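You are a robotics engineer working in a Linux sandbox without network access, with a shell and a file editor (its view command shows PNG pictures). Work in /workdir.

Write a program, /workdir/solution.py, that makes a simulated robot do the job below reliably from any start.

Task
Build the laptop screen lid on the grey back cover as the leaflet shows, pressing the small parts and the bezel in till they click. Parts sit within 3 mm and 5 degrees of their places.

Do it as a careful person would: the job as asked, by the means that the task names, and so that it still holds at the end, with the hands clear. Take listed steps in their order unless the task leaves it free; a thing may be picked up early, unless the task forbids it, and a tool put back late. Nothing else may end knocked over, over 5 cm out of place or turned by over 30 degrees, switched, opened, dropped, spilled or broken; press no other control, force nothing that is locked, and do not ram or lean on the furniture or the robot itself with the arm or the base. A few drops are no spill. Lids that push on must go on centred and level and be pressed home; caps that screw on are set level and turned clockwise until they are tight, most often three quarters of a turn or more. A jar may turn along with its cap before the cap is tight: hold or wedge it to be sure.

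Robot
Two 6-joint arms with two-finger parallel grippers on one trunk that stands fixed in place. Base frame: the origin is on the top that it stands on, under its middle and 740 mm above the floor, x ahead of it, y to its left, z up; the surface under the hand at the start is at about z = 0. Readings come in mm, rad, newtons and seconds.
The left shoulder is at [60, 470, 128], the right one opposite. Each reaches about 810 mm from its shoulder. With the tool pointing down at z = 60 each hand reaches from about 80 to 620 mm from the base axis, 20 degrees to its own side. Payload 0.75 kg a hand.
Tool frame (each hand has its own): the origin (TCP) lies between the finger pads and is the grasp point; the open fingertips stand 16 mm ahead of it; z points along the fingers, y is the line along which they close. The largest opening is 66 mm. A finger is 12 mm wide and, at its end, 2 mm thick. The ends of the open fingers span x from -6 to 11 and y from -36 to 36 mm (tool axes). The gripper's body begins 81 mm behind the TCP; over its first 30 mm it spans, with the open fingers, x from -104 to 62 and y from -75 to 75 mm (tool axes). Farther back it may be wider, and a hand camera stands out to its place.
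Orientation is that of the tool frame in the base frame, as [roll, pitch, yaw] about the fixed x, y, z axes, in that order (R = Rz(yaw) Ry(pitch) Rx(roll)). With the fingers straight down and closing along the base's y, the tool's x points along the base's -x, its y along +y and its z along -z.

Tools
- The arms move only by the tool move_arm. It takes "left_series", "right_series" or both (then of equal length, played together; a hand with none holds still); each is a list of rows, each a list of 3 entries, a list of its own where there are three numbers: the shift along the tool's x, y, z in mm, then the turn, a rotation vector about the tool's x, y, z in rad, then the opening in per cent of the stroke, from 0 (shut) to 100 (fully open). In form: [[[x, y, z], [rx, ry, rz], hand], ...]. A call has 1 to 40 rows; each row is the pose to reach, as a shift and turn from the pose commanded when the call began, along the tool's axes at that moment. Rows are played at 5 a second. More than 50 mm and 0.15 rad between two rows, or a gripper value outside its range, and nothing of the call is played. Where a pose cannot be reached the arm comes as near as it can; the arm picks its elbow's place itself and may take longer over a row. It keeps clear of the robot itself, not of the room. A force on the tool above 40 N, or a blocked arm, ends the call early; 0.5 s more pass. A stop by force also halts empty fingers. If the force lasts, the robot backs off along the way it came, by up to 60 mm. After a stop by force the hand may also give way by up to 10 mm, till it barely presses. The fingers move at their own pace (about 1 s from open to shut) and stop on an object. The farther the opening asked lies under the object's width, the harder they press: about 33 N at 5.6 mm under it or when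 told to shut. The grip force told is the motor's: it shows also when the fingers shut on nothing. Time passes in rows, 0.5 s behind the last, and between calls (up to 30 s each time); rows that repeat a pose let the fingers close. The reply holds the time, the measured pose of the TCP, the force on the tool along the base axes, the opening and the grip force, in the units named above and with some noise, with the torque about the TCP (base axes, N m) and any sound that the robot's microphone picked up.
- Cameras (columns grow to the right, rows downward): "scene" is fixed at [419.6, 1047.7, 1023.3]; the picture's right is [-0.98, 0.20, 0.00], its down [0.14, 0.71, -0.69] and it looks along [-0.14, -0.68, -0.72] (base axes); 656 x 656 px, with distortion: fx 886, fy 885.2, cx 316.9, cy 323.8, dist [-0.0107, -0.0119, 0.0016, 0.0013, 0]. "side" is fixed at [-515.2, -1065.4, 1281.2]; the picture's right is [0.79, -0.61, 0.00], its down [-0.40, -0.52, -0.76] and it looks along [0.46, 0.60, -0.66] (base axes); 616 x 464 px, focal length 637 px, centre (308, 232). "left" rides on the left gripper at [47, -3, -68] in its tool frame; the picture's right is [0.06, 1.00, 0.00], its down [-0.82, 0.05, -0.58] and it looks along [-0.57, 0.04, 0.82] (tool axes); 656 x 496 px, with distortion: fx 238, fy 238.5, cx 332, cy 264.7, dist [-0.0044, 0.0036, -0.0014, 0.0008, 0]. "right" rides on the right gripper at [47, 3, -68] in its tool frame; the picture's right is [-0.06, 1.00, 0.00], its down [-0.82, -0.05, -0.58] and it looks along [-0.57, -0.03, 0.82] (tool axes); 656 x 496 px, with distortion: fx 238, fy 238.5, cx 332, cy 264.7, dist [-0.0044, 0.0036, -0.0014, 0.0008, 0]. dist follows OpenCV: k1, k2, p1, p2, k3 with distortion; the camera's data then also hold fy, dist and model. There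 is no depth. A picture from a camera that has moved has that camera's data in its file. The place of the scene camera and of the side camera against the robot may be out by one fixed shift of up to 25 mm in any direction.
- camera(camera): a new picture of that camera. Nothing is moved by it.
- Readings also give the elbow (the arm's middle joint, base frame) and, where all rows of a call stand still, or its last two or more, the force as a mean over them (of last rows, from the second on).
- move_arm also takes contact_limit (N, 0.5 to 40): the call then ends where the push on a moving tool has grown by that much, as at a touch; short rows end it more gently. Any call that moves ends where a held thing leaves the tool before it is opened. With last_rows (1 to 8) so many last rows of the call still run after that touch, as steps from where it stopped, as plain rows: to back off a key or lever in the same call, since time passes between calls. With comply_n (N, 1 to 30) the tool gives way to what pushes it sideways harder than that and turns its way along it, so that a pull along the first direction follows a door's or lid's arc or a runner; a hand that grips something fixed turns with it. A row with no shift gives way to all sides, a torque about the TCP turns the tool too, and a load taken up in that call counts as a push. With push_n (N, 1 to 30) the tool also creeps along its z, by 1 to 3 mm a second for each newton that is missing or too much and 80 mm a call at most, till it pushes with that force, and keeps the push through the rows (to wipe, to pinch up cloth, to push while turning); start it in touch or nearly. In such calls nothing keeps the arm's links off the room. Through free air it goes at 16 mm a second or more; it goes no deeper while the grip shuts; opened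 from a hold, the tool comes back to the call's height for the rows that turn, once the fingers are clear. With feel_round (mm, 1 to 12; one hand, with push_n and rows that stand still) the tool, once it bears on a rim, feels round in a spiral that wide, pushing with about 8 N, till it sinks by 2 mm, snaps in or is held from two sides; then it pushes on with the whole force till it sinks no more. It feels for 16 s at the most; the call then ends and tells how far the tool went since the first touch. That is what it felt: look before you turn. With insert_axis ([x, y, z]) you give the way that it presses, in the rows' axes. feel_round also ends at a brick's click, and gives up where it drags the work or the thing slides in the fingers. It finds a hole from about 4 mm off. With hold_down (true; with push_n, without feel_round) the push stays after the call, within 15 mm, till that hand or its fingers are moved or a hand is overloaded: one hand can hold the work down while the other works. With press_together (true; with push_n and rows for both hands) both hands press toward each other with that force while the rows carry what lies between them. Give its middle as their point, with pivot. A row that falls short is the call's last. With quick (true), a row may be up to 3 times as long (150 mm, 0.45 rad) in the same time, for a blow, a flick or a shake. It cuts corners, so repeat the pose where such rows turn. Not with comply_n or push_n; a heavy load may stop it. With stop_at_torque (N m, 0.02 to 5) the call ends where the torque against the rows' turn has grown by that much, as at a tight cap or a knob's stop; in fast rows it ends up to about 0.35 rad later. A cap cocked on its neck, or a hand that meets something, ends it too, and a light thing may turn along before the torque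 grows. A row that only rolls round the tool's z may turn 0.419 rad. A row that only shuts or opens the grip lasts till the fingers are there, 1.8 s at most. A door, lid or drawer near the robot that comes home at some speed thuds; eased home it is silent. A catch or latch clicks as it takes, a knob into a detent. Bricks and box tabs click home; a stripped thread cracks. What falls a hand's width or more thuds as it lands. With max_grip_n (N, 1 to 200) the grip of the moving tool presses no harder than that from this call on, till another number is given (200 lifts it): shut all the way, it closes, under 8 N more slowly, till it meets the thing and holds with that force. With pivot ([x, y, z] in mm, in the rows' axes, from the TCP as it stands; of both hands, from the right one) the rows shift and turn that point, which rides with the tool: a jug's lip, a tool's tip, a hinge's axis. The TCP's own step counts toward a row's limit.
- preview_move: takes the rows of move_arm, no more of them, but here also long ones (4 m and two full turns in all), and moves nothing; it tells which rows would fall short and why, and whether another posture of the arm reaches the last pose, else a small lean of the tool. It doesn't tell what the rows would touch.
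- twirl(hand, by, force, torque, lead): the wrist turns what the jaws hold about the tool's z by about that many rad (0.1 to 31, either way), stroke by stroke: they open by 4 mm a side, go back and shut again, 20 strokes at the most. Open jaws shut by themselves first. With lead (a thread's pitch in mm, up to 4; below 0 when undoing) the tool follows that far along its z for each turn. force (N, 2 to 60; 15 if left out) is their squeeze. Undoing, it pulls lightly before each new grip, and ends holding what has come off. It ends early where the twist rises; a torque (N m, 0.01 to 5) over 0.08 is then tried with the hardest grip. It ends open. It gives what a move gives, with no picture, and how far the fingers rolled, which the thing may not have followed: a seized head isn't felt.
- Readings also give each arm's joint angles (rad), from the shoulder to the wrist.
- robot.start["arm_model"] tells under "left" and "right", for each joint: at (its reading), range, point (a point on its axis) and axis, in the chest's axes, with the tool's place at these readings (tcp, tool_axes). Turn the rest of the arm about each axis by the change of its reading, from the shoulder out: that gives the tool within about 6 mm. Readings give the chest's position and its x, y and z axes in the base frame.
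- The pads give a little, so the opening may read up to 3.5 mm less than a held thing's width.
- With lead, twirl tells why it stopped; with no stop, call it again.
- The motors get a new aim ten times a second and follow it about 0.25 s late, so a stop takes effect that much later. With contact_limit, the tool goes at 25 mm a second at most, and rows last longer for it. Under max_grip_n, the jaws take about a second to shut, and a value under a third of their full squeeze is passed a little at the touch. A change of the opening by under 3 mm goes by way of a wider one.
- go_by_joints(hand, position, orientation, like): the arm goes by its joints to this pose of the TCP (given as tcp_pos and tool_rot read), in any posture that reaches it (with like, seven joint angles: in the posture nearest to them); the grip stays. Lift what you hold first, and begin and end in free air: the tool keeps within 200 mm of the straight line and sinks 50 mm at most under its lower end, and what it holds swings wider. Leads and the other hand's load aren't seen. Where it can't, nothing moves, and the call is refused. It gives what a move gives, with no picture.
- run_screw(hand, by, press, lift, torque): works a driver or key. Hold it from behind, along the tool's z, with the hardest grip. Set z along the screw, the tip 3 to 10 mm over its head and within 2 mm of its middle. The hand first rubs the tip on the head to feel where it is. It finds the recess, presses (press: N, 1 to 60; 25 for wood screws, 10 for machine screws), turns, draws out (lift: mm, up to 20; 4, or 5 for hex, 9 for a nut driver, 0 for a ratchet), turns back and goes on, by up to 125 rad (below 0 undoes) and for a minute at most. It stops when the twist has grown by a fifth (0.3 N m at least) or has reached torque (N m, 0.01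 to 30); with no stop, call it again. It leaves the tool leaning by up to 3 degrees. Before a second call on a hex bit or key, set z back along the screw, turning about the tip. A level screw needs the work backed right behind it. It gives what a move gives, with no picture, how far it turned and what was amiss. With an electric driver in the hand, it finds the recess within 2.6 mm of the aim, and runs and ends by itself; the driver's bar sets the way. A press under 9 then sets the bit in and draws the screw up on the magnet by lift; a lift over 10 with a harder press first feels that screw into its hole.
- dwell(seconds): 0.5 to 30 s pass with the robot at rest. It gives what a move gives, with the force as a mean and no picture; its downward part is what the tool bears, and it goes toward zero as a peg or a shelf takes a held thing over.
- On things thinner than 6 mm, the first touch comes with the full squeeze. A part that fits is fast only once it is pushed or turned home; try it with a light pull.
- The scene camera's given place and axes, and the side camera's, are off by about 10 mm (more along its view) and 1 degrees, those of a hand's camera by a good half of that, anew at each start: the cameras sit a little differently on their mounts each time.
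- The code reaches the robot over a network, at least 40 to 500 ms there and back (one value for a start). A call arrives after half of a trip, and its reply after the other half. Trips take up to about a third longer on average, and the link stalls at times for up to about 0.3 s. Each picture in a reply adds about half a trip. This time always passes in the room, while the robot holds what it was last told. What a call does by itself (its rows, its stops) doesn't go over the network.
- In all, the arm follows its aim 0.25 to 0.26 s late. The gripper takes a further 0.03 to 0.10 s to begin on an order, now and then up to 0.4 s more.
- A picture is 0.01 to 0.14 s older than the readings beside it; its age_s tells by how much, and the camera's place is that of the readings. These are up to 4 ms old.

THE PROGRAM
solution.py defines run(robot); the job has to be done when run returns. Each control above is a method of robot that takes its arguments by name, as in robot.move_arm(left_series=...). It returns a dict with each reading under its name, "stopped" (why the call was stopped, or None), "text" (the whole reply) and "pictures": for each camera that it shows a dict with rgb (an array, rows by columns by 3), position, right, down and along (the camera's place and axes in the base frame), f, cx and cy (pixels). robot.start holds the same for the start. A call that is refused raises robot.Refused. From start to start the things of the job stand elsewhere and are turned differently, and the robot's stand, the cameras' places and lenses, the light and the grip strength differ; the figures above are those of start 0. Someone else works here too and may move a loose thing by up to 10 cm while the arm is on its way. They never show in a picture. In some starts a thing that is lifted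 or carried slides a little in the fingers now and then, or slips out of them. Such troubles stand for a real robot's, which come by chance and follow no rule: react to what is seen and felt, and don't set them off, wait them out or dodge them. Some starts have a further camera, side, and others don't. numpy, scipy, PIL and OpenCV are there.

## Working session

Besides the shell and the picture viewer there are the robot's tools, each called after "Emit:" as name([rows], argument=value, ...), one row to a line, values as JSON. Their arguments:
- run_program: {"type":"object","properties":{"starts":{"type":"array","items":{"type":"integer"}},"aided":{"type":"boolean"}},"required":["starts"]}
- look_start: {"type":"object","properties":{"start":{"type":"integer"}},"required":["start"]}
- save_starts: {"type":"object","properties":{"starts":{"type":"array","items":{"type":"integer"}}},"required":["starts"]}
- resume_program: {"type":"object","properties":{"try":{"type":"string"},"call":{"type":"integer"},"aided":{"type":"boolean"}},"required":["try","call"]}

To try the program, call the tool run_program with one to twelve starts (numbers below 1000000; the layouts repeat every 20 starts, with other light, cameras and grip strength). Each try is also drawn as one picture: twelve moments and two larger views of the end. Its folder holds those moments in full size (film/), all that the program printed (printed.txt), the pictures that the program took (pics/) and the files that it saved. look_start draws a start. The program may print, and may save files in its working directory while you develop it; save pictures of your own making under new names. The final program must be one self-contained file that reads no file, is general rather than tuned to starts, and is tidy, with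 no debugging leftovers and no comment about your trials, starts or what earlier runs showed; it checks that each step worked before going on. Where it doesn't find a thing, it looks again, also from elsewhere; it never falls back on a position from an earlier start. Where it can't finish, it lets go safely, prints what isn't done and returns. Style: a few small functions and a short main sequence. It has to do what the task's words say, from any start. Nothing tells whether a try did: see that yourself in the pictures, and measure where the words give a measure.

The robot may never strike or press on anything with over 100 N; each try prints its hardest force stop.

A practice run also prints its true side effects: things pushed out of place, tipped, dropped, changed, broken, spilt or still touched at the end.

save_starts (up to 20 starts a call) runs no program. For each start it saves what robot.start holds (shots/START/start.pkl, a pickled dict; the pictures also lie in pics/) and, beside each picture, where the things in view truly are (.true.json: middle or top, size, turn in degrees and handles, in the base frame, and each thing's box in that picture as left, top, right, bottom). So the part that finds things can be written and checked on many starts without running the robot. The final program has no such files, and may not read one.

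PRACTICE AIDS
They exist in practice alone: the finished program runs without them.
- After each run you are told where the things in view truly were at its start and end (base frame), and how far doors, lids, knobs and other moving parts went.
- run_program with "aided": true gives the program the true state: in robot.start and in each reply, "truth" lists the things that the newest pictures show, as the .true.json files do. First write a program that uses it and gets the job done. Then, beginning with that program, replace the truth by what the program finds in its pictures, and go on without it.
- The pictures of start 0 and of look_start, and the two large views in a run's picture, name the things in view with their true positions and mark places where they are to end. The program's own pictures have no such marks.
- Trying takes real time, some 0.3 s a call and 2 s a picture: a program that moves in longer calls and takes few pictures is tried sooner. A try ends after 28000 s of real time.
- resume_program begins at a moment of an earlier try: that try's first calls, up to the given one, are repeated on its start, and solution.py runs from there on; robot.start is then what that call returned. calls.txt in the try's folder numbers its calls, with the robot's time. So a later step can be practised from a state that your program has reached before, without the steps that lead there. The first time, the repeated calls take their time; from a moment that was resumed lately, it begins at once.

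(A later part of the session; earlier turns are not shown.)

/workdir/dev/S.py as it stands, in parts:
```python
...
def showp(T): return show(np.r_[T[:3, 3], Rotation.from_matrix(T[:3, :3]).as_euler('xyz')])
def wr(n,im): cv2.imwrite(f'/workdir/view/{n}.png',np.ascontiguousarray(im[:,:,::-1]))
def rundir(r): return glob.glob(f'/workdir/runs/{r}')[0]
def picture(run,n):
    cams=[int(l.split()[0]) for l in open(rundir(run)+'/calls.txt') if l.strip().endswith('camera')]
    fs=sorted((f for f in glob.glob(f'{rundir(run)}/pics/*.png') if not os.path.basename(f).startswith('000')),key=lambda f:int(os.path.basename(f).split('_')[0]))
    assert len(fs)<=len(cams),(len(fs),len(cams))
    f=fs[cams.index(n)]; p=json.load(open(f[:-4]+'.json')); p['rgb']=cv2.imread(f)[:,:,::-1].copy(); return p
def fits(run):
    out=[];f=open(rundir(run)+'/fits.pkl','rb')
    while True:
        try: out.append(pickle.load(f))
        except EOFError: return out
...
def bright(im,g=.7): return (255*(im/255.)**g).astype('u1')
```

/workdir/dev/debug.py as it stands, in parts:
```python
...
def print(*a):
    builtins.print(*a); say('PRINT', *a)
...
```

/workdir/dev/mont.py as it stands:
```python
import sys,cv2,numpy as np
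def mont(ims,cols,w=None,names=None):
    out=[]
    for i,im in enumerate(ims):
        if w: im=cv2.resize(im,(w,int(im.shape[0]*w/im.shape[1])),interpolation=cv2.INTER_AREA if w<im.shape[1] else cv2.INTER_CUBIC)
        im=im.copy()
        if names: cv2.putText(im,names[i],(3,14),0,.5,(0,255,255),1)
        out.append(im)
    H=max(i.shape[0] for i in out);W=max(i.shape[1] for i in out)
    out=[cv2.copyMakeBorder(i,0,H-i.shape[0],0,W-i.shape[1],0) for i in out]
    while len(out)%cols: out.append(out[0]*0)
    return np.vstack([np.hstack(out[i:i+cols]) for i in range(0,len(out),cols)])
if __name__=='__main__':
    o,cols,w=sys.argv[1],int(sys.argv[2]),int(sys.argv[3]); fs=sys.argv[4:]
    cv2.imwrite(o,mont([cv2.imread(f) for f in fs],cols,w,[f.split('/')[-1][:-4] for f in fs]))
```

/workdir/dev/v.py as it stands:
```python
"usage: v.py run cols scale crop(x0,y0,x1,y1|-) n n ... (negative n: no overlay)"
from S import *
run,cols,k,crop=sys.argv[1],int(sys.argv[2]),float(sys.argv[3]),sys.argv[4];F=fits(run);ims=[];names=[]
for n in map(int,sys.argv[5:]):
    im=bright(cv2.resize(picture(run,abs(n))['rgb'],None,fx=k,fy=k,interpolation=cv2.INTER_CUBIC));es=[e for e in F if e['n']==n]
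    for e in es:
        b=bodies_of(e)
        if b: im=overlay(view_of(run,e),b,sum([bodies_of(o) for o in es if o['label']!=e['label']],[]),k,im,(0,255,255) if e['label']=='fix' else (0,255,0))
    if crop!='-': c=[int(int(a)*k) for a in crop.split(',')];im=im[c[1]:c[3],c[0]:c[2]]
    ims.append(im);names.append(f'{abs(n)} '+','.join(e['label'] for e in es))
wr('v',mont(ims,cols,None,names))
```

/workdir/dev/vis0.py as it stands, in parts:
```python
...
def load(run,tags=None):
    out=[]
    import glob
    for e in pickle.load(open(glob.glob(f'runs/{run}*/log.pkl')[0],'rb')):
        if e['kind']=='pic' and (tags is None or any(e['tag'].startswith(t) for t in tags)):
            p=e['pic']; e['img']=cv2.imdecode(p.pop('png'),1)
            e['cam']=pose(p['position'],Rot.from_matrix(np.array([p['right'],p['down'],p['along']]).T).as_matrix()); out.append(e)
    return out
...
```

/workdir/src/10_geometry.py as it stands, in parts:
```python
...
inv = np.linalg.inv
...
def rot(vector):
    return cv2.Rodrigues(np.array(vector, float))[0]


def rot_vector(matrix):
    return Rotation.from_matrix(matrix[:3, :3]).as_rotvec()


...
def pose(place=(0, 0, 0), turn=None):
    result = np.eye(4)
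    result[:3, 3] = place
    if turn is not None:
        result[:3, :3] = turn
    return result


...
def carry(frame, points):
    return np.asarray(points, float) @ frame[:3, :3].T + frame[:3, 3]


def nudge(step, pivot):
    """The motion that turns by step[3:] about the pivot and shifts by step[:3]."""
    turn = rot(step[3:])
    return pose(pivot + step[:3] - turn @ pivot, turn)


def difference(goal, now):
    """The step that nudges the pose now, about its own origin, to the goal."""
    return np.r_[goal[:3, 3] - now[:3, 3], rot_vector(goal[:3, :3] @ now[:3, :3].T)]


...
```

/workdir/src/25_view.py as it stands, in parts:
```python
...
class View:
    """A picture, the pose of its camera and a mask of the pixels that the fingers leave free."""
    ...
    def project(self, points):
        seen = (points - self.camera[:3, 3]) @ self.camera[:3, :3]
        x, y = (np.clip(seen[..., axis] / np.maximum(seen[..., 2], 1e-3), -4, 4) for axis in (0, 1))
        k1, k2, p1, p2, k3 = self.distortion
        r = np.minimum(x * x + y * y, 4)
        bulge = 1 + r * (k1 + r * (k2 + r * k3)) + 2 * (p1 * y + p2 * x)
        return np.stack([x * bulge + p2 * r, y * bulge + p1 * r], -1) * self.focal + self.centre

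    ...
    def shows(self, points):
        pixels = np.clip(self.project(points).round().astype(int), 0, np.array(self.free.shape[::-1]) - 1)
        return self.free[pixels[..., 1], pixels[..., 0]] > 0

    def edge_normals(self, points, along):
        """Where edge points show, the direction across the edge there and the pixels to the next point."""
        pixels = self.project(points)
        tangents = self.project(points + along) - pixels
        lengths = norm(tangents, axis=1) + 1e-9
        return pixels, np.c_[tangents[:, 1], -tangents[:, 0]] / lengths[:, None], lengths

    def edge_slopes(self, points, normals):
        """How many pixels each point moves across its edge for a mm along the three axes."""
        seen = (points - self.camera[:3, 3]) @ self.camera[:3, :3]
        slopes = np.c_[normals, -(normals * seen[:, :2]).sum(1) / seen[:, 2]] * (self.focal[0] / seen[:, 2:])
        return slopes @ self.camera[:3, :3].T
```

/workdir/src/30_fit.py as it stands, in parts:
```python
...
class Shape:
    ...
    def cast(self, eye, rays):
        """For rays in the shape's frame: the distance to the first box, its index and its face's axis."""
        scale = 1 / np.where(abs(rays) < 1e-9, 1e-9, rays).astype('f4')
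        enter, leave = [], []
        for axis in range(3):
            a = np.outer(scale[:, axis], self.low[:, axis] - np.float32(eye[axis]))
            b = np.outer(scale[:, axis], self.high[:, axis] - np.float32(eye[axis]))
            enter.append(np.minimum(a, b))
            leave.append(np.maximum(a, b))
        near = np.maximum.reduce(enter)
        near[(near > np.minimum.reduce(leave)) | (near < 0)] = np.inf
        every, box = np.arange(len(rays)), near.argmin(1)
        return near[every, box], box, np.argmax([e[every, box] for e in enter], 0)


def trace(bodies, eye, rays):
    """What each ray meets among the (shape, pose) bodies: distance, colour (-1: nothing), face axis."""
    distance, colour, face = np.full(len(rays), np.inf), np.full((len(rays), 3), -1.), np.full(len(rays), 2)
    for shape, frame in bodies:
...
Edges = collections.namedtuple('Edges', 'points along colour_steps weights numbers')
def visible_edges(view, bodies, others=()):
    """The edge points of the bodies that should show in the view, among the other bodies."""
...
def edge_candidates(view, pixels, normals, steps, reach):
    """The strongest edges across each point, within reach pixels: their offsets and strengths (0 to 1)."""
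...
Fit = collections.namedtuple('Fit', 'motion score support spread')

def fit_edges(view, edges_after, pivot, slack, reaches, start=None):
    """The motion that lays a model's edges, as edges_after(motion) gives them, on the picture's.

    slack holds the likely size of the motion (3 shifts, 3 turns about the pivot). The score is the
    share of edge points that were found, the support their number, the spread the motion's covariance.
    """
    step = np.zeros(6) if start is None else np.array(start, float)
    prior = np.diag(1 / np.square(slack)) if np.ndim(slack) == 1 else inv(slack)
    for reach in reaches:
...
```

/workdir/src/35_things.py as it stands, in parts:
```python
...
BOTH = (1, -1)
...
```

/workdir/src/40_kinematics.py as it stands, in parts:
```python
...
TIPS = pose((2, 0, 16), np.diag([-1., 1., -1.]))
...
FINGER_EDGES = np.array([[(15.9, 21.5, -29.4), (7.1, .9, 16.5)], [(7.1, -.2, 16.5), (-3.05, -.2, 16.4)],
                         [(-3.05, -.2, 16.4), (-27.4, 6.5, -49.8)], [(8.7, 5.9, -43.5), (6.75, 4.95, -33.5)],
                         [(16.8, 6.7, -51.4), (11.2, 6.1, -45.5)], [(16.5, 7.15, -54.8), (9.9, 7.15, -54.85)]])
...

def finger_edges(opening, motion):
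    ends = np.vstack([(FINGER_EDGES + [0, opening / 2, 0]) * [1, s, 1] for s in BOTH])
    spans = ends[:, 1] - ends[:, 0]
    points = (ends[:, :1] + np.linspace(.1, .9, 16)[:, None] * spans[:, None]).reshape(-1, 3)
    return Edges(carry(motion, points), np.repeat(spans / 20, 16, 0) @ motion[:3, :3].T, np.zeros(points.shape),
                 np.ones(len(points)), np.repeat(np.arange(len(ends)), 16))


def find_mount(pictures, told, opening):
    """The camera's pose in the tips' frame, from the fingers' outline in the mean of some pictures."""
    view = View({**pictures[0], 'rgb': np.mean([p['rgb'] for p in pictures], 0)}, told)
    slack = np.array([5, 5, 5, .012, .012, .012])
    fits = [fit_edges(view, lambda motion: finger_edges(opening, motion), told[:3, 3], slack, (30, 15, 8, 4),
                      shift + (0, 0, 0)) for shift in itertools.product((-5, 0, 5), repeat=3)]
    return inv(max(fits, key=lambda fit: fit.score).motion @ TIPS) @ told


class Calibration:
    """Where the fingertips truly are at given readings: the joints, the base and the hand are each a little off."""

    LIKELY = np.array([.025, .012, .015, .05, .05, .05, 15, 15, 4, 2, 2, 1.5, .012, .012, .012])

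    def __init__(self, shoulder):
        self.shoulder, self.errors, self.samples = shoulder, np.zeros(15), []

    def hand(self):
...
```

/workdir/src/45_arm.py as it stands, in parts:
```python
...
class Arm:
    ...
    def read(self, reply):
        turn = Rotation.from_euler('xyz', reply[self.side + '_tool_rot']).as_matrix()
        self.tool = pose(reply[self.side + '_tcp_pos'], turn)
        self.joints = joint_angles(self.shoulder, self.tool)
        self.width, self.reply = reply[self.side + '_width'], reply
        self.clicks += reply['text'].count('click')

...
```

```bash
cd /workdir && cat runs/011_start8/out.txt | grep -vE '\] (cal|fix)' | cut -c1-190; echo; cat runs/011_start28/out.txt | grep -vE '\] (fix|poke|see)' | cut -c1-190 | head -60
```

```text
[14 31s] left mount [-38.7  -2.3  78.1 144.9   0.2  93.3]
[25 64s] right mount [-40.4   1.2  78.3 145.2   0.2  86.7]
[26 75s] ===== right hinge right [-20.5   0.    2.5   0.    0.  180. ] [ 253.9 -112.2   11.5    0.     0.   180. ]
[28 79s] measure right hinge 0.78 [ 0.7  0.3 -0.3  0.   0.   0. ] [ 151.7 -134.7   -0.3    0.    -0.    90. ]
[37 90s] measure right hinge 0.7 [-0.2 -0.2 -0.1 -0.   0.   0. ] [ 151.5 -134.9   -0.5    0.     0.    90.1]
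[37 90s] at grasp [-0.2  0.7  0.2 -0.1  0.1  0.1] bias [ 0.1  0.5 -1.9  0.5  0.5  0. ]
[38 91s] width 24.8 33.3
[40 93s] TRUTH [(array([ 155., -100.,   38.]), 0.0, 0, [33.0, 42.0])]
[40 93s] width 24.8 force [4.2, 2.8, -0.3]
[40 93s] measure right hinge 0.66 [-0.   0.2  0.3  0.1 -0.6  0.1] [ 152.2 -134.    32.3   -0.5   -0.2   90.2]
[43 108s] measure right hinge 0.75 [ 0.   0.1  0.1  0.5 -0.2 -0.2] [ -87.  -112.4   33.    -0.4   -0.4   -0.5]
[43 108s] miss [ -0.6   2.2 -15.7   1.4  -0.1   0.5]
[49 114s] measure right hinge 0.74 [ 0.  -0.   0.1  0.6 -0.2 -0.2] [ -87.5 -110.3   17.6    1.2   -0.5    0. ]
[49 114s] miss [-0.   0.1 -0.4 -0.3 -0.1 -0. ]
[50 117s] press 0 [ 0.6  1.8  3.   0.8 -0.1  0.2] [-1.0, -1.6, 4.3] 24.8
[51 119s] press 1.5 [ 0.7  2.3  2.9  0.9 -0.2  0.2] [-0.4, -1.9, 3.6] 24.8
[52 120s] relaxed [ 1.2  2.8  2.8  1.  -0.4  0.2] [0.4, 2.0, 1.3]
[53 120s] measure right hinge 0.46 [-0.1  0.2 -0.   0.8 -2.4 -2.4] [ -88.7 -112.     9.     0.8   -2.4   -2.4]
[53 120s] TRUTH [(array([ -53., -113.,   25.]), -89.0, 9, [9.0, 42.0]), (array([ 1.,  1., 11.]), -90.0, 0, [6.0, 16.0])]
[56 123s] measure right hinge 0.81 [1.1 2.1 4.3 1.1 2.4 0.2] [ -87.5 -110.1   13.3    1.1    2.4    0.2]
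[56 123s] TRUTH [(array([ -52., -113.,   17.]), -89.0, 3, [9.0, 26.0]), (array([ 1.,  1., 11.]), -90.0, 0, [6.0, 16.0])]
[56 123s] ===== left hinge left [-20.5   0.    2.5   0.    0.  180. ] [253.9 112.2  11.5   0.    0.  180. ]
[59 134s] measure left hinge 0.83 [ 0.9  0.  -0.  -0.   0.   0.1] [151.9 135.   -0.   -0.   -0.  -89.9]
[63 139s] measure left hinge 0.74 [-0.2 -0.1  0.1 -0.   0.  -0.1] [151.7 135.    0.1  -0.   -0.  -90. ]
[70 147s] at grasp [ 0.5 -0.2  0.1 -0.1  0.2 -0. ] bias [ 0.   0.2  0.6 -0.7  0.8 -0.4]
[71 148s] width 24.8 32.9
[73 151s] TRUTH [(array([153., 101.,  38.]), -180.0, 0, [33.0, 43.0])]
[73 151s] width 24.8 force [-2.8, 2.0, -1.6]
[73 151s] measure left hinge 0.69 [-0.1 -0.1  0.4 -0.6  0.3  0.3] [149.9 135.6  33.8  -0.8  -0.4 -89.7]
[76 165s] measure left hinge 0.73 [ 0.   0.2  0.1  0.  -0.1 -0.1] [-90.7 110.5  33.9   0.6  -0.1  -0.1]
[76 165s] miss [  3.2  -0.2 -16.6  -1.6  -0.4   0.1]
[82 172s] measure left hinge 0.79 [-0.1 -0.1 -0.2 -0.6  0.6  0.2] [-87.5 109.8  16.9  -1.6  -0.    0.2]
[82 172s] miss [ 0.   0.4  0.4  0.6 -0.5 -0.2]
[83 174s] press 0 [ 0.4 -2.   3.3 -1.1  0.1  0.2] [-0.9, 1.8, 5.3] 24.8
[84 176s] press 1.5 [ 0.6 -2.2  2.9 -1.2  0.1  0. ] [-1.2, 0.6, 5.9] 24.8
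[85 177s] relaxed [ 0.6 -2.3  2.9 -1.2  0.1  0. ] [-0.6, -0.1, 1.8]
[86 177s] measure left hinge 0.55 [ 0.1 -0.6  1.6  0.5 -2.9  2.3] [-88.5 111.6  10.6   0.4  -2.9   2.3]
[86 177s] TRUTH [(array([-53., 115.,  24.]), -90.0, 8, [10.0, 39.0]), (array([ 1.,  1., 11.]), -90.0, 0, [6.0, 16.0])]
[89 181s] measure left hinge 0.83 [ 0.8 -1.7  4.7 -0.4  2.6  0.4] [-87.8 110.5  13.7  -0.4   2.6   0.4]
[89 181s] TRUTH [(array([-52., 115.,  17.]), -90.0, 3, [9.0, 26.0]), (array([ 1.,  1., 11.]), -90.0, 0, [6.0, 16.0])]
[92 190s] see panel 0.9 [ 1.3 -0.5  0.8  0.  -5.5 -0.1] [ 41.3 395.5   9.8  -0.5  -5.5   4.9] sd [0.2 0.4 0.5 0.5 0.6 0.1]
[94 193s] see panel 0.79 [ 0.9  1.1 -0.1  0.2 -0.2  0. ] [ 42.2 396.7   9.7  -0.3  -5.7   4.9] sd [1.  0.2 0.8 0.3 0.5 0.2]
[97 196s] see panel 0.87 [ 0.6  0.3  0.3 -0.1 -0.1  0. ] [ 42.8 397.   10.   -0.3  -5.8   4.9] sd [1.1 0.2 0.8 0.3 0.4 0.2]
[99 199s] width 1.1
[101 201s] see panel 0.89 [-0.3  0.2 -1.1  0.8  0.2 -0.1] [ 41.2 396.6  21.1   0.5  -5.2   4.8] sd [1.5 0.3 1.5 0.7 0.6 0.5]
[101 201s] TRUTH [(array([ 39., 396.,  30.]), -85.0, 5, [11.0, 50.0])]
[101 201s] grip [-0.1  0.2  0.4  1.1  0.4 -0.1] 1.1 [-0.6, -0.1, -2.3] [0.15, -0.01, 0.08]
[103 204s] see panel 0.87 [ 0.2  0.   0.2 -0.2  0.4  0.2] [ 40.3 397.1  43.8   0.5  -4.5   5. ] sd [1.7 0.3 1.8 0.8 0.7 0.5]
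[103 204s] TRUTH [(array([ 38., 396.,  53.]), -85.0, 5, [33.0, 72.0])]
[103 204s] grip [-0.1  0.2  0.4  1.   0.8  0.1] 1.1 [1.2, 0.0, -1.5] [0.1, 0.03, -0.02]
[107 216s] see panel 0.88 [-0.1  0.1 -0.   0.1 -0.4  0.1] [ 0.1  2.9 31.3  0.6 -0.1 -0.1] sd [1.4 0.2 1.2 0.6 0.6 0.4]
[108 216s] see panel 0.75 [-0.9 -0.1  0.  -0.  -0.3 -0.3] [-0.7  2.8 31.4  0.6 -0.4 -0.4] sd [0.2 0.1 0.2 0.1 0.2 0.1]
[108 216s] TRUTH [(array([ 0.,  2., 42.]), -90.0, 1, [29.0, 55.0]), (array([ 1.,  1., 11.]), -90.0, 0, [6.0, 16.0])]
[108 216s] grip [-0.8  0.2  0.5  1.   0.2 -0.1]
[108 216s] miss [  5.1  -4.4 -11.   -1.4  -0.2   0.4]
[116 226s] see panel 0.94 [-0.1 -0.  -0.1  0.1  0.1 -0.1] [ 4.2 -3.3 19.5 -0.4 -0.7  0. ] sd [1.4 0.1 1.2 0.5 0.6 0.4]
[117 226s] see panel 0.74 [-0.2  0.   1.  -0.5  0.   0. ] [ 4.  -3.3 20.5 -0.9 -0.7  0.1] sd [0.2 0.1 0.2 0.1 0.2 0.1]
[117 226s] TRUTH [(array([ 4., -2., 30.]), -90.0, 1, [17.0, 43.0]), (array([ 1.,  1., 11.]), -90.0, 0, [6.0, 16.0])]
[117 226s] grip [-1.1  0.2  0.8  0.6  0.3 -0.1]
[117 226s] miss [ 0.3  1.7 -0.1  0.1  0.1 -0.1]
[122 231s] see panel 0.88 [-0.  -0.1 -0.3  0.2  0.1  0. ] [ 4.4 -2.  19.5 -0.1 -0.7  0.2] sd [1.4 0.2 1.2 0.5 0.6 0.4]
[123 231s] see panel 0.73 [ 0.4  0.1  0.6 -0.4 -0.   0.1] [ 4.7 -2.  20.1 -0.5 -0.7  0.3] sd [0.2 0.1 0.2 0.1 0.2 0.1]
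[123 231s] TRUTH [(array([ 5., -1., 30.]), -90.0, 1, [17.0, 43.0]), (array([ 1.,  1., 11.]), -90.0, 0, [6.0, 16.0])]
[123 231s] grip [-0.9  0.3  0.8  0.4  0.4 -0. ]
[123 231s] miss [-0.4  0.4  0.3 -0.3  0.  -0.3]
[126 234s] see panel 0.85 [-0.  -0.1 -0.5  0.3  0.1  0. ] [ 4.  -2.1 19.3  0.2 -0.6  0.3] sd [1.4 0.2 1.2 0.5 0.6 0.4]
[127 234s] see panel 0.69 [ 0.1  0.   1.  -0.6 -0.1 -0.1] [ 4.1 -2.1 20.3 -0.4 -0.6  0.1] sd [0.2 0.1 0.2 0.1 0.2 0.1]
[127 234s] TRUTH [(array([ 4.,  0., 29.]), -90.0, 1, [17.0, 42.0]), (array([ 1.,  1., 11.]), -90.0, 0, [6.0, 16.0])]
[127 234s] grip [-0.7  0.3  0.9  0.1  0.4 -0.1]
[127 234s] miss [ 0.2  0.5  0.1 -0.4 -0.1 -0.2]
[128 237s] press 0 [ 0.4 -0.9  2.9  0.1 -0.3  0.1] [0.5, 0.5, 3.6] 1.1
[129 237s] see panel 0.8 [-0.1  0.8  2.2 -0.5 -0.8  0.1] [ 2.9  0.8 12.4 -0.5 -0.8  0.1] sd [0.3 0.5 0.4 0.2 0.3 0.2]
[129 237s] TRUTH [(array([ 4.,  1., 23.]), -90.0, 0, [12.0, 35.0]), (array([ 1.,  1., 11.]), -90.0, 0, [6.0, 16.0])]
[130 239s] press 3 [ 0.1 -0.7  2.2  0.2 -0.3  0.1] [-0.6, 1.3, 3.3] 1.1
[131 239s] see panel 0.8 [-0.7  0.9  1.6 -0.5 -0.4  0. ] [ 2.3  0.9 11.8 -0.5 -0.4  0. ] sd [0.3 0.5 0.4 0.2 0.3 0.2]
[131 239s] TRUTH [(array([ 3.,  1., 23.]), -90.0, 0, [12.0, 34.0]), (array([ 1.,  1., 11.]), -90.0, 0, [6.0, 16.0])]
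[135 244s] see panel 0.81 [-0.3 -0.   0.1  0.1  0.   0. ] [ 2.   0.8 11.9 -0.4 -0.4  0.1] sd [0.3 0.5 0.4 0.2 0.3 0.2]
[135 244s] TRUTH [(array([ 3.,  1., 23.]), -90.0, 0, [12.0, 34.0]), (array([ 0.,  1., 11.]), -90.0, 0, [6.0, 16.0])]
[139 256s] see bezel 0.75 [-1.1 -1.5  0.8  1.3  0.  -0.6] [  12.9 -383.5   10.3    0.1   -1.3   87.4] sd [0.5 0.2 0.3 0.3 0.5 0.1]
[141 261s] see bezel 0.77 [ 0.5  0.4 -0.5  0.   0.2  0. ] [  13.4 -383.2    9.8    0.3   -1.3   87.4] sd [1.2 0.2 0.4 0.2 0.4 0.2]
[146 267s] see bezel 0.79 [ 0.4  0.2 -0.4  0.1  0.   0.1] [  13.8 -383.     9.4    0.3   -1.4   87.5] sd [1.4 0.2 0.5 0.2 0.3 0.1]
[147 268s] width 31.5
[149 270s] see bezel 0.87 [ 0.4  0.1 -0.   0.1 -0.   0.1] [  13.1 -382.8   22.6    0.5   -1.5   87.6] sd [1.4 0.2 1.  0.6 0.3 0.2]
[149 270s] TRUTH [(array([  13., -381.,   27.]), -2.0, 2, [19.0, 35.0])]
[149 270s] grip [ 1.1  0.1 -0.2  0.  -0.3  0.1] 31.5 [-0.1, 0.3, -1.2] [-0.04, -0.03, -0.03]
[151 272s] see bezel 0.9 [ 0.5 -0.  -0.2 -0.   0.  -0. ] [  15.  -382.2   46.4    0.7   -1.6   87.5] sd [1.4 0.2 1.  0.6 0.3 0.2]
[151 272s] TRUTH [(array([  14., -381.,   51.]), -2.0, 2, [43.0, 60.0])]
[151 272s] grip [ 1.6  0.1 -0.3 -0.  -0.2  0.1] 31.5 [0.3, 1.1, -0.4] [-0.05, 0.04, -0.07]
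[155 286s] see bezel 0.89 [ 0.3 -2.1  1.8 -2.5 -0.8 -0.5] [-2.  -1.1 34.8 -2.4 -0.7 -0.5] sd [0.1 1.4 0.8 0.3 0.5 0.2]
[156 286s] see bezel 0.68 [-0.1  2.1 -0.1 -0.4  0.  -0.1] [-2.1  1.  34.7 -2.8 -0.7 -0.6] sd [0.1 0.3 0.2 0.1 0.1 0.1]
[156 286s] TRUTH [(array([-2.,  1., 39.]), -90.0, 3, [26.0, 53.0]), (array([ 0.,  1., 11.]), -90.0, 0, [6.0, 16.0])]
[156 286s] grip [ 0.3  0.2  0.1  0.8 -3.1 -0.6]
[156 286s] miss [  2.9   0.6 -17.8   3.6   0.3   0.7]
[160 291s] see bezel 0.8 [-0.  -0.7  0.7 -1.1 -0.6  0.2] [ 1.3  0.3 19.1 -0.8 -1.2  0.4] sd [0.1 1.4 0.8 0.3 0.5 0.2]
[161 291s] see bezel 0.52 [-0.1  0.4 -1.3 -0.3  0.6 -0.1] [ 1.2  0.8 17.8 -1.1 -0.6  0.3] sd [0.1 0.3 0.2 0.1 0.1 0.1]
[161 291s] TRUTH [(array([ 1.,  2., 23.]), -90.0, 1, [15.0, 30.0]), (array([ 0.,  1., 11.]), -90.0, 0, [6.0, 16.0])]
[161 291s] grip [ 0.6  0.1 -0.5  0.8 -4.5 -0.5]
[161 291s] miss [-0.4  0.9 -0.8  1.9  0.2 -0.3]
[164 294s] see bezel 0.87 [ 0.1 -1.2  1.5 -1.5 -0.9  0.1] [ 1.5 -0.5 18.1 -1.  -1.2  0.2] sd [0.1 1.3 0.8 0.3 0.5 0.2]
[165 294s] see bezel 0.47 [-0.1  0.3 -1.4 -0.4  0.5 -0.2] [ 1.4 -0.2 16.7 -1.5 -0.7 -0. ] sd [0.1 0.3 0.2 0.1 0.1 0.1]
[165 294s] TRUTH [(array([ 1.,  3., 22.]), -90.0, 1, [14.0, 30.0]), (array([ 0.,  1., 11.]), -90.0, 0, [6.0, 16.0])]
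[165 294s] grip [ 1.2  0.1 -0.9  1.2 -6.4 -0.6]
[165 294s] miss [-0.6  1.8  0.2  2.3  0.3  0. ]
[170 300s] see bezel 0.89 [ 0.2 -1.1  1.8 -1.8 -0.9  0.2] [ 1.5 -0.1 18.7 -1.1 -1.4  0.4] sd [0.1 1.3 0.8 0.3 0.5 0.1]
[171 300s] see bezel 0.48 [-0.2  1.3 -0.7 -0.7 -0.2 -0.1] [ 1.3  1.2 18.  -1.8 -1.6  0.3] sd [0.1 0.3 0.2 0.1 0.2 0.1]
[171 300s] TRUTH [(array([ 1.,  5., 23.]), -90.0, 2, [15.0, 31.0]), (array([ 0.,  1., 11.]), -90.0, 0, [6.0, 16.0])]
[171 300s] grip [ 1.2  0.1 -1.5  2.3 -9.  -0.5]
[171 300s] miss [-0.5  0.5 -1.1  2.6  1.2 -0.3]
[172 302s] press 0 [ 1.4  1.3  9.1 -2.  -1.5  0.4] [-2.4, -5.7, 6.9] 31.3
[173 302s] see bezel 0.61 [ 0.6  2.9  7.3 -0.6 -1.6  0.2] [ 0.6  2.9 15.6 -0.6 -1.5  0.2] sd [0.2 0.3 0.3 0.1 0.2 0.1]
[173 302s] TRUTH [(array([ 1.,  5., 22.]), -90.0, 2, [14.0, 31.0]), (array([ 0.,  1., 11.]), -90.0, 0, [6.0, 16.0])]
[174 305s] press 3 [ 1.5  1.5  9.1 -2.  -1.5  0.4] [0.0, -1.7, 7.4] 31.3
[175 305s] see bezel 0.6 [ 0.6  3.   7.3 -0.5 -1.6  0.2] [ 0.6  3.  15.6 -0.6 -1.6  0.3] sd [0.2 0.3 0.3 0.1 0.2 0.1]
[175 305s] TRUTH [(array([ 1.,  5., 22.]), -90.0, 2, [14.0, 31.0]), (array([ 0.,  1., 11.]), -90.0, 0, [6.0, 16.0])]
[179 309s] see bezel 0.69 [ 0.3  1.2 -1.5 -0.2  3.2 -0.4] [ 1.   4.3 14.1 -0.8  1.5 -0.2] sd [0.2 0.3 0.3 0.1 0.2 0.1]
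[179 309s] TRUTH [(array([ 1.,  5., 19.]), -90.0, 2, [10.0, 28.0]), (array([ 0.,  1., 11.]), -90.0, 0, [6.0, 16.0])]
[192 331s] poke -86 0 1 [ 0.9  1.9  8.1  1.  -0.2  0. ] [-1.3, -5.3, 17.4]
[193 333s] poke -86 0 5 [ 1.1  2.   8.   1.  -0.2  0. ] [-0.2, 0.0, 19.5]
[194 335s] poke -86 0 10 [ 1.2  2.1  7.9  1.  -0.2  0. ] [0.6, 0.1, 28.3]
[195 337s] poke -86 0 14 [ 1.3  2.1  7.9  0.9 -0.1  0. ] [-2.7, -8.4, 30.3]
[209 356s] poke -86 -60 1 [ 2.3  2.2  8.8  0.7  0.  -0. ] [-2.7, -7.6, 29.4]
[210 358s] poke -86 -60 5 [ 2.4  2.2  8.9  0.8 -0.  -0. ] [-3.4, -6.4, 27.2]
[211 360s] poke -86 -60 10 [ 2.4  2.3  8.8  0.8 -0.  -0. ] [-4.4, -9.6, 34.4]
[212 362s]   TEXT stopped in row 7 (right hand): the force on the tool passed its limit at 40 N (the readings are from after the stop); the commanded pose is now the measured one
[212 362s] Traceback (most recent call last):
  File "solution.py", line 844, in run
    for x, y in pts: poke(s, A, x, y, 17.5, 0, (1, 5, 10, 14))
                     ~~~~^^^^^^^^^^^^^^^^^^^^^^^^^^^^^^^^^^^^^
  File "solution.py", line 832, in poke
    A.press(max(0, A.tips()[2, 3] - T[2, 3]) if f == forces[0] else 0, f); say('poke', x, y, f, show(difference(A.tips(), T)), A.reply[A.side + '_force'])
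    ~~~~~~~^^^^^^^^^^^^^^^^^^^^^^^^^^^^^^^^^^^^^^^^^^^^^^^^^^^^^^^^^^^^^^
  File "solution.py", line 618, in press
    self.play(sunk + [sunk[-1] - share * force * effects[2] / STIFFNESS for share in (.2, .5, 1, 1)])
    ~~~~~~~~~^^^^^^^^^^^^^^^^^^^^^^^^^^^^^^^^^^^^^^^^^^^^^^^^^^^^^^^^^^^^^^^^^^^^^^^^^^^^^^^^^^^^^^^^
  File "solution.py", line 550, in play
    raise Trouble(f'the {self.side} arm was stopped: {self.reply["stopped"] or "out of reach"}')
<run_path>.Trouble: the right arm was stopped: stopped in row 7 (right hand): the force on the tool passed its limit at 40 N (the readings are from after the stop); the commanded pose is now

[212 362s] real 544.1337511539459 cpu 19.324485939

[14 36s] left mount [-37.   -3.6  73.7 145.2  -0.1  93.7]
[14 36s] cal 0.78 [-2.1 -4.   0.5 -0.1 -1.7  1.7] [ -2.5  -2.1  -2.2  17.7 -18.7 -23.9  -6.2  -1.9   0.2  -0.1  -0.    0.   -0.3  -2.    1.4]
[14 36s] cal 0.77 [ 0.2  1.8 -0.5 -0.3 -0.2 -0. ] [ -4.4  -2.9   1.5  15.2 -24.5 -25.4  -4.6   0.1   0.5  -0.9  -0.5   0.    2.7  -3.5   1.4]
[14 36s] cal 0.73 [-0.3 -1.3 -0.2  0.2  0.1  0. ] [ -0.7  -2.1  -0.1  14.4 -21.4 -22.4  -5.6  -1.6   0.3  -1.5  -0.4   0.    3.3  -5.7   1.3]
[14 36s] cal 0.71 [-0.9  0.5  0.5 -0.4 -0.1 -0.2] [-13.9  -2.3   0.7  15.6 -23.4 -34.4  -0.9   2.3   0.5  -1.3  -0.4   0.1   1.6  -5.3   2. ]
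[14 36s] cal 0.75 [ 1.  -1.5  0.1 -0.1 -0.3 -0.3] [-14.1  -2.3   1.5  16.3 -25.8 -34.   -0.8   2.1   0.6  -1.7   0.1   0.2   2.8  -4.1   2. ]
[25 75s] right mount [-37.   11.7  82.8 146.    0.9  87. ]
[25 75s] cal 0.74 [-1.5  2.6 -4.8  2.4  0.4  0.7] [ -1.5   4.7   3.2  25.6 -31.3 -16.4  -1.7  -5.2  -1.5   0.1  -0.1  -0.2   3.    0.5   0.9]
[25 75s] cal 0.69 [-1.9 -1.3 -1.3 -0.1  1.2 -0.1] [ -5.1   3.3   7.3  29.1 -18.9 -19.1  -0.8  -2.7  -2.   -0.1   0.7  -0.2  11.3  -8.1   1.1]
[25 75s] cal 0.69 [ 2.3 -0.3 -0.3 -0.5 -0.3 -0.1] [ -9.1   4.6   3.6  26.8 -13.4 -21.3  -1.5  -1.4  -2.3  -0.4   1.3  -0.4  13.  -11.    1.3]
[25 75s] cal 0.7 [ 2.  -1.  -0.5  0.2 -0.1 -0. ] [ -6.5   2.7   6.3  26.6 -14.8 -18.8   0.1  -2.2  -2.2  -0.3   1.4  -0.8  14.1 -10.5   1.2]
[25 75s] cal 0.75 [-0.4 -0.9  0.  -0.2  0.1  0. ] [ -7.3   3.1   6.6  26.3 -14.3 -19.9  -0.2  -2.   -1.9  -0.2   1.6  -0.8  15.2 -11.    1.3]
[26 86s] ===== right hinge right [-20.5   0.    2.5   0.    0.  180. ] [ 253.9 -112.2   11.5    0.     0.   180. ]
[28 90s] measure right hinge 0.79 [ 0.1  0.2  0.1 -0.   0.  -0. ] [ 151.1 -134.8    0.1    0.     0.    90. ]
[31 95s] measure right hinge 0.7 [-0.3  0.2 -0.4 -0.   0.   0.2] [ 150.8 -134.6   -0.3    0.     0.    90.2]
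[34 101s] at grasp [ 0.5  0.6  0.6 -0.2  0.1 -0. ] bias [ 0.   0.5 -0.8  0.3 -0.5  0.6]
[35 102s] width 24.8 32.8
[36 104s]   TEXT stopped in row 6 (right hand): the held thing left the tool; the commanded pose is now the measured one
[36 104s] TROUBLE the right arm was stopped: stopped in row 6 (right hand): the held thing left the tool; the commanded pose is now the measured one
[38 108s] ===== left hinge left [-20.5   0.    2.5   0.    0.  180. ] [253.9 112.2  11.5   0.    0.  180. ]
[41 118s] measure left hinge 0.83 [-0.2 -0.4 -0.   0.   0.   0.1] [150.8 134.6  -0.   -0.    0.  -89.9]
[45 124s] measure left hinge 0.74 [ 1.2 -0.8  0.4 -0.   0.  -0.2] [152.  133.8   0.4  -0.   -0.  -90.1]
[46 126s] at grasp [-0.7  0.1 -0.2  0.1  0.9  0.1] bias [-0.   0.3 -1.1  0.6  0.7 -0.2]
[47 128s] width 24.8 32.7
[49 131s] TRUTH [(array([156.,  99.,  38.]), 180.0, 0, [33.0, 43.0]), (array([ 0.,  0., 11.]), -90.0, 0, [6.0, 16.0])]
[49 131s] width 24.8 force [4.7, -3.5, -0.5]
[49 131s] measure left hinge 0.71 [-0.2 -0.4  0.5 -0.9 -0.1  0. ] [152.9 132.6  34.2   0.1  -0.9 -90.1]
[52 146s] measure left hinge 0.69 [-0.1  0.  -0.  -0.4  0.1 -0.1] [-88.6 110.9  34.3   0.1   0.1   0.2]
[52 146s] miss [  1.1  -0.7 -17.   -1.1  -0.7  -0.2]
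[56 153s] measure left hinge 0.78 [-0.   0.   0.  -0.8 -0.1  0.3] [-87.7 110.1  17.6  -2.1  -0.5   0.3]
[56 153s] miss [ 0.1  0.1 -0.4  1.1 -0.  -0.2]
[57 156s] press 0 [ 0.  -1.9  1.4 -1.4 -0.2  0.2] [-2.9, 3.0, 3.9] 24.8
[58 158s] press 1.5 [-0.3 -1.3 -0.9 -1.2 -0.   0.2] [0.1, 0.6, 2.2] 24.8
[59 160s] relaxed [-0.4 -1.3 -1.  -1.2 -0.   0.2] [-0.8, 0.3, 0.0]
[60 160s] measure left hinge 0.59 [ -0.7  -0.8   3.3  -0.8 -11.6   1. ] [-89.3 111.4  12.3  -0.9 -11.6   1. ]
[60 160s] TRUTH [(array([-55., 115.,  25.]), -90.0, 13, [5.0, 45.0]), (array([ 1., -1., 11.]), -90.0, 0, [6.0, 16.0])]
[63 165s] measure left hinge 0.87 [-0.6 -0.6  0.8 -1.1  0.1  0.4] [-89.2 111.6   9.8  -1.1   0.2   0.4]
[63 165s] TRUTH [(array([-54., 115.,  15.]), -90.0, 1, [9.0, 20.0]), (array([ 1., -1., 11.]), -90.0, 0, [6.0, 16.0])]
[72 186s] width 1.0
[74 188s] TRUTH [(array([ 37., 397.,  28.]), -86.0, 5, [6.0, 51.0])]
[74 188s] grip [0.8 0.2 0.  1.5 0.5 0.2] 1.0 [-0.3, 0.0, -2.8] [0.11, -0.02, -0.03]
[76 192s] TRUTH [(array([ 36., 397.,  51.]), -86.0, 5, [28.0, 73.0])]
[76 192s] grip [ 0.2  0.2 -0.   1.8  0.3  0.2] 1.0 [0.9, -0.3, -2.7] [0.12, 0.04, 0.0]
[81 206s] TRUTH [(array([ 2.,  1., 45.]), -90.0, 0, [33.0, 57.0]), (array([ 1., -1., 11.]), -90.0, 0, [6.0, 16.0])]
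[81 206s] grip [-0.6 -0.   1.   1.1 -0.4 -0.1]
[81 206s] miss [  2.6  -2.5 -15.   -0.5  -0.1   0.4]
[86 214s] TRUTH [(array([ 5., -1., 30.]), -90.0, 1, [16.0, 43.0]), (array([ 1., -1., 11.]), -90.0, 0, [6.0, 16.0])]
[86 214s] grip [-0.5 -0.   1.   1.1 -0.3  0. ]
[86 214s] miss [-0.1 -0.2  0.5  0.1  0.  -0.2]
[87 218s] press 0 [-0.2 -0.4  2.5 -0.4 -0.   0.3] [-2.3, 2.3, 4.5] 1.0
[88 218s] TRUTH [(array([ 3.,  0., 23.]), -90.0, 0, [12.0, 34.0]), (array([ 0.,  0., 11.]), -90.0, 0, [6.0, 16.0])]
[89 221s] press 3 [-0.1 -0.4  2.5 -0.4 -0.   0.3] [-2.3, 3.6, 7.1] 1.0
[90 221s] TRUTH [(array([ 3.,  0., 23.]), -90.0, 0, [12.0, 34.0]), (array([ 1.,  0., 11.]), -90.0, 0, [6.0, 16.0])]
[94 227s] TRUTH [(array([ 4.,  0., 23.]), -90.0, 0, [12.0, 34.0]), (array([ 1.,  0., 11.]), -90.0, 0, [6.0, 16.0])]
[113 268s] width 0.0
[115 270s] TRUTH [(array([  14., -382.,   14.]), -2.0, 2, [7.0, 21.0])]
[115 270s] grip [ 1.2 -0.1 -0.8 -1.6 -1.5  0.2] 0.0 [0.9, 0.9, -1.0] [-0.05, 0.11, -0.02]
[117 274s] TRUTH [(array([  14., -382.,   14.]), -2.0, 2, [7.0, 21.0])]
[117 274s] grip [ 1.1 -2.7 -1.2 -7.5 -0.3  0.5] 0.0 [-0.6, 0.8, -1.2] [-0.08, 0.06, 0.03]
[122 290s] TRUTH [(array([  14., -382.,   14.]), -2.0, 2, [7.0, 21.0]), (array([ 1.,  0., 11.]), -90.0, 0, [6.0, 16.0])]
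```

```bash
cd /workdir
cat > dev/t.py <<'E'
from S import *
ims=[]
for run,ns,side in (('011_start28',(17,19,21,23,25),'right'),('011_start8',(17,19,21,23,25),'right')):
    ps=[picture(run,n) for n in ns]
    st=json.load(open(rundir(run)+f'/pics/000_{side}.json'))
    told=pose((47.1,2.8,-68.6),Rotation.from_matrix(np.array([[-.06,1,0],[-.82,-.05,-.58],[-.57,-.03,.82]]).T).as_matrix())
    m=find_mount(ps,told,66); print(showp(m),showp(inv(TIPS)@told))
    v=View({**ps[0],'rgb':np.mean([p['rgb'] for p in ps],0).astype('u1')},TIPS@m)
    im=bright(cv2.resize(v.rgb,None,fx=2,fy=2,interpolation=cv2.INTER_CUBIC),.55)
    for p in v.project(finger_edges(66,np.eye(4)).points): cv2.circle(im,tuple((p*2+.5).round().astype(int)),1,(0,255,0),-1)
    ims.append(im[380:])
wr('v',np.vstack(ims))
E
python3 dev/t.py
```

```text
[-37.   11.7  82.8 146.    0.9  87. ] [-45.1   2.8  84.6 145.   -0.1  86.6]
[-40.4   1.2  78.3 145.2   0.2  86.7] [-45.1   2.8  84.6 145.   -0.1  86.6]
```

View /workdir/view/v.png

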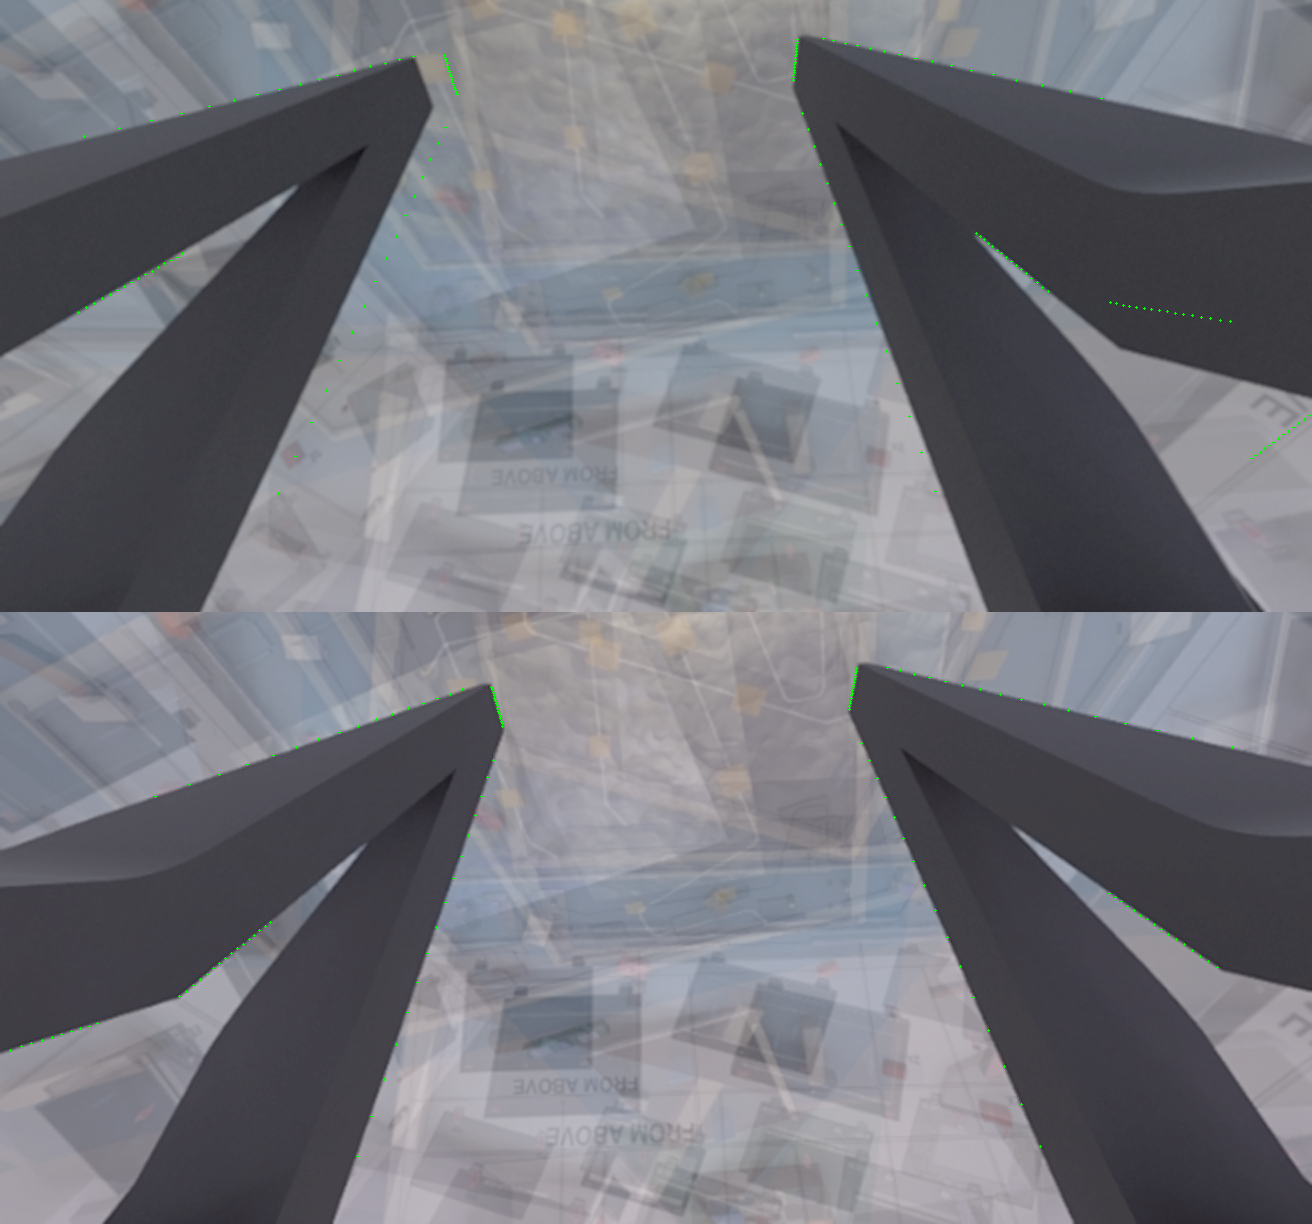

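```bash
cd /workdir && python3 - <<'E'
s=open('src/30_fit.py').read()
a=s.index("def fit_edges(")
s=s[:a]+'''def fit_edges(view, edges_after, pivot, spread, reaches, step):
    """The motion, from step on, that lays a model's edges, as edges_after(motion) gives them, on the picture's.

    A spread is the covariance of a motion (3 shifts, 3 turns about the pivot). The score is the share
    of the edge points that were found, the support their number.
    """
    prior = inv(spread)
    for reach in reaches:
        motion = nudge(step, pivot)
        edges = edges_after(motion)
        if len(edges.points) < 6:
            return Fit(np.eye(4), 0., 0., spread)
        pixels, normals, _ = view.edge_normals(edges.points, edges.along)
        offsets, strengths = edge_candidates(view, pixels, normals, edges.colour_steps, reach)
        at_rest = carry(inv(motion), edges.points)
        for blur in np.geomspace(reach / 2, max(reach / 7, .55), 8):
            points = carry(nudge(step, pivot), at_rest)
            misses = offsets - ((view.project(points) - pixels) * normals).sum(1)[:, None]
            likely = strengths * np.exp(-.5 * (misses / blur) ** 2)
            total = likely.sum(1) + 1e-12
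            trust = edges.weights * total / (total + .1)
            # The points of one edge share its error, so a long edge counts for little more than a short one.
            trust /= (1 + np.bincount(edges.numbers, trust)[edges.numbers] / (10 * blur ** 2)) * (blur ** 2 + .5)
            slopes = view.edge_slopes(points, normals)
            jacobian = np.c_[slopes, np.cross(points - pivot - step[:3], slopes)]
            information = jacobian.T @ (jacobian * trust[:, None]) + prior
            pull = jacobian.T @ (trust * (likely * misses).sum(1) / total) - prior @ step
            change = np.linalg.solve(information, pull)
            step = np.r_[step[:3] + change[:3], rot_vector(rot(change[3:]) @ rot(step[3:]))]
    support = edges.weights @ (strengths * np.exp(-.5 * (misses / .8) ** 2)).max(1)
    return Fit(nudge(step, pivot), support / edges.weights.sum(), support, inv(information))


def best_fit(view, edges_after, pivot, spread, tries=1, reaches=(12, 6, 3)):
    """The best of several fits: the first half start anywhere in the spread, the others near the best so far."""
    dice = np.random.default_rng(0)
    best = fit_edges(view, edges_after, pivot, spread, reaches, np.zeros(6))
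    for number in range(1, tries):
        step = np.linalg.cholesky(spread) @ dice.normal(size=6)
        if number > tries / 2:
            step = step / 2 + difference(best.motion @ pose(pivot), pose(pivot))
        fit = fit_edges(view, edges_after, pivot, spread, reaches, step)
        if fit.score > best.score + .01 and fit.support > best.support * .7:
            best = fit
    return best


def fit_bodies(view, bodies, others, pivot, spread, tries=1, reaches=(12, 6, 3)):
    """The common motion of the (shape, pose) bodies that lays them on the picture."""
    def edges_after(motion):
        return visible_edges(view, [(shape, motion @ frame) for shape, frame in bodies], others)
    return best_fit(view, edges_after, pivot, spread, tries, reaches)
'''
s=s.replace('''        return near[every, box], box, np.argmax([e[every, box] for e in enter], 0)
''','''        return near[every, box], box, np.argmax([e[every, box] for e in enter], 0)

    def distances(self, points):
        beyond = np.maximum(np.maximum(self.low - points[:, None], points[:, None] - self.high), 0)
        return np.sqrt((beyond * beyond).sum(2).min(1))
''')
open('src/30_fit.py','w').write(s)
s=open('src/10_geometry.py').read()
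s+='''

def spread_of(across, up, tilt, yaw):
    """The covariance of a pose that may be off by so much."""
    return np.diag(np.square([across, across, up, tilt, tilt, yaw]))
'''
open('src/10_geometry.py','w').write(s)
s=open('src/40_kinematics.py').read()
a=s.index("def finger_edges(");b=s.index("class Calibration")
s=s[:a]+'''def finger_edges(opening, motion):
    ends = np.vstack([((FINGER_EDGES + [0, opening / 2, 0]) * [1, s, 1])[:, ::s] for s in BOTH])
    spans = ends[:, 1] - ends[:, 0]
    points = (ends[:, :1] + np.linspace(.1, .9, 16)[:, None] * spans[:, None]).reshape(-1, 3)
    return Edges(carry(motion, points), np.repeat(spans / 20, 16, 0) @ motion[:3, :3].T, -np.ones(points.shape),
                 np.ones(len(points)), np.repeat(np.arange(len(ends)), 16))


def find_mount(pictures, told, opening):
    """The camera's pose in the tips' frame, from the fingers' outline in the mean of some pictures."""
    view = View({**pictures[0], 'rgb': np.mean([p['rgb'] for p in pictures], 0)}, told)
    fit = best_fit(view, lambda motion: finger_edges(opening, motion), told[:3, 3], spread_of(8, 8, .012, .012),
                   120, (30, 15, 8, 4))
    find_mount.score = fit.score
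    return inv(fit.motion @ TIPS) @ told


'''+s[b:]
open('src/40_kinematics.py','w').write(s)
E
cat > dev/t.py <<'E'
from S import *
told=pose((47.1,2.8,-68.6),Rotation.from_matrix(np.array([[-.06,1,0],[-.82,-.05,-.58],[-.57,-.03,.82]]).T).as_matrix())
ps=[picture('011_start8',n) for n in (17,19,21,23,25)]
m=pose((-40.4,1.2,78.3),Rotation.from_euler('xyz',[145.2,.2,86.7],degrees=True).as_matrix())
v=View({**ps[0],'rgb':np.mean([p['rgb'] for p in ps],0).astype('u1')},TIPS@m)
e=finger_edges(66,np.eye(4));u,n,_=v.edge_normals(e.points,e.along)
g=lambda p:cv2.remap(v.smooth,p[None].astype('f4'),None,1)[0].mean(1)
print(np.median((g(u+3*n)-g(u-3*n)).reshape(-1,16),1), v.shows(e.points).reshape(-1,16).mean(1))
E
python3 dev/t.py
```

```text
[-66.  -65.1 -80.1  77.2   0.    0.  -71.  -77.1 -79.3  64.7  76.6   0. ] [1.  1.  1.  1.  0.  0.  1.  1.  1.  1.  0.6 0. ]
```

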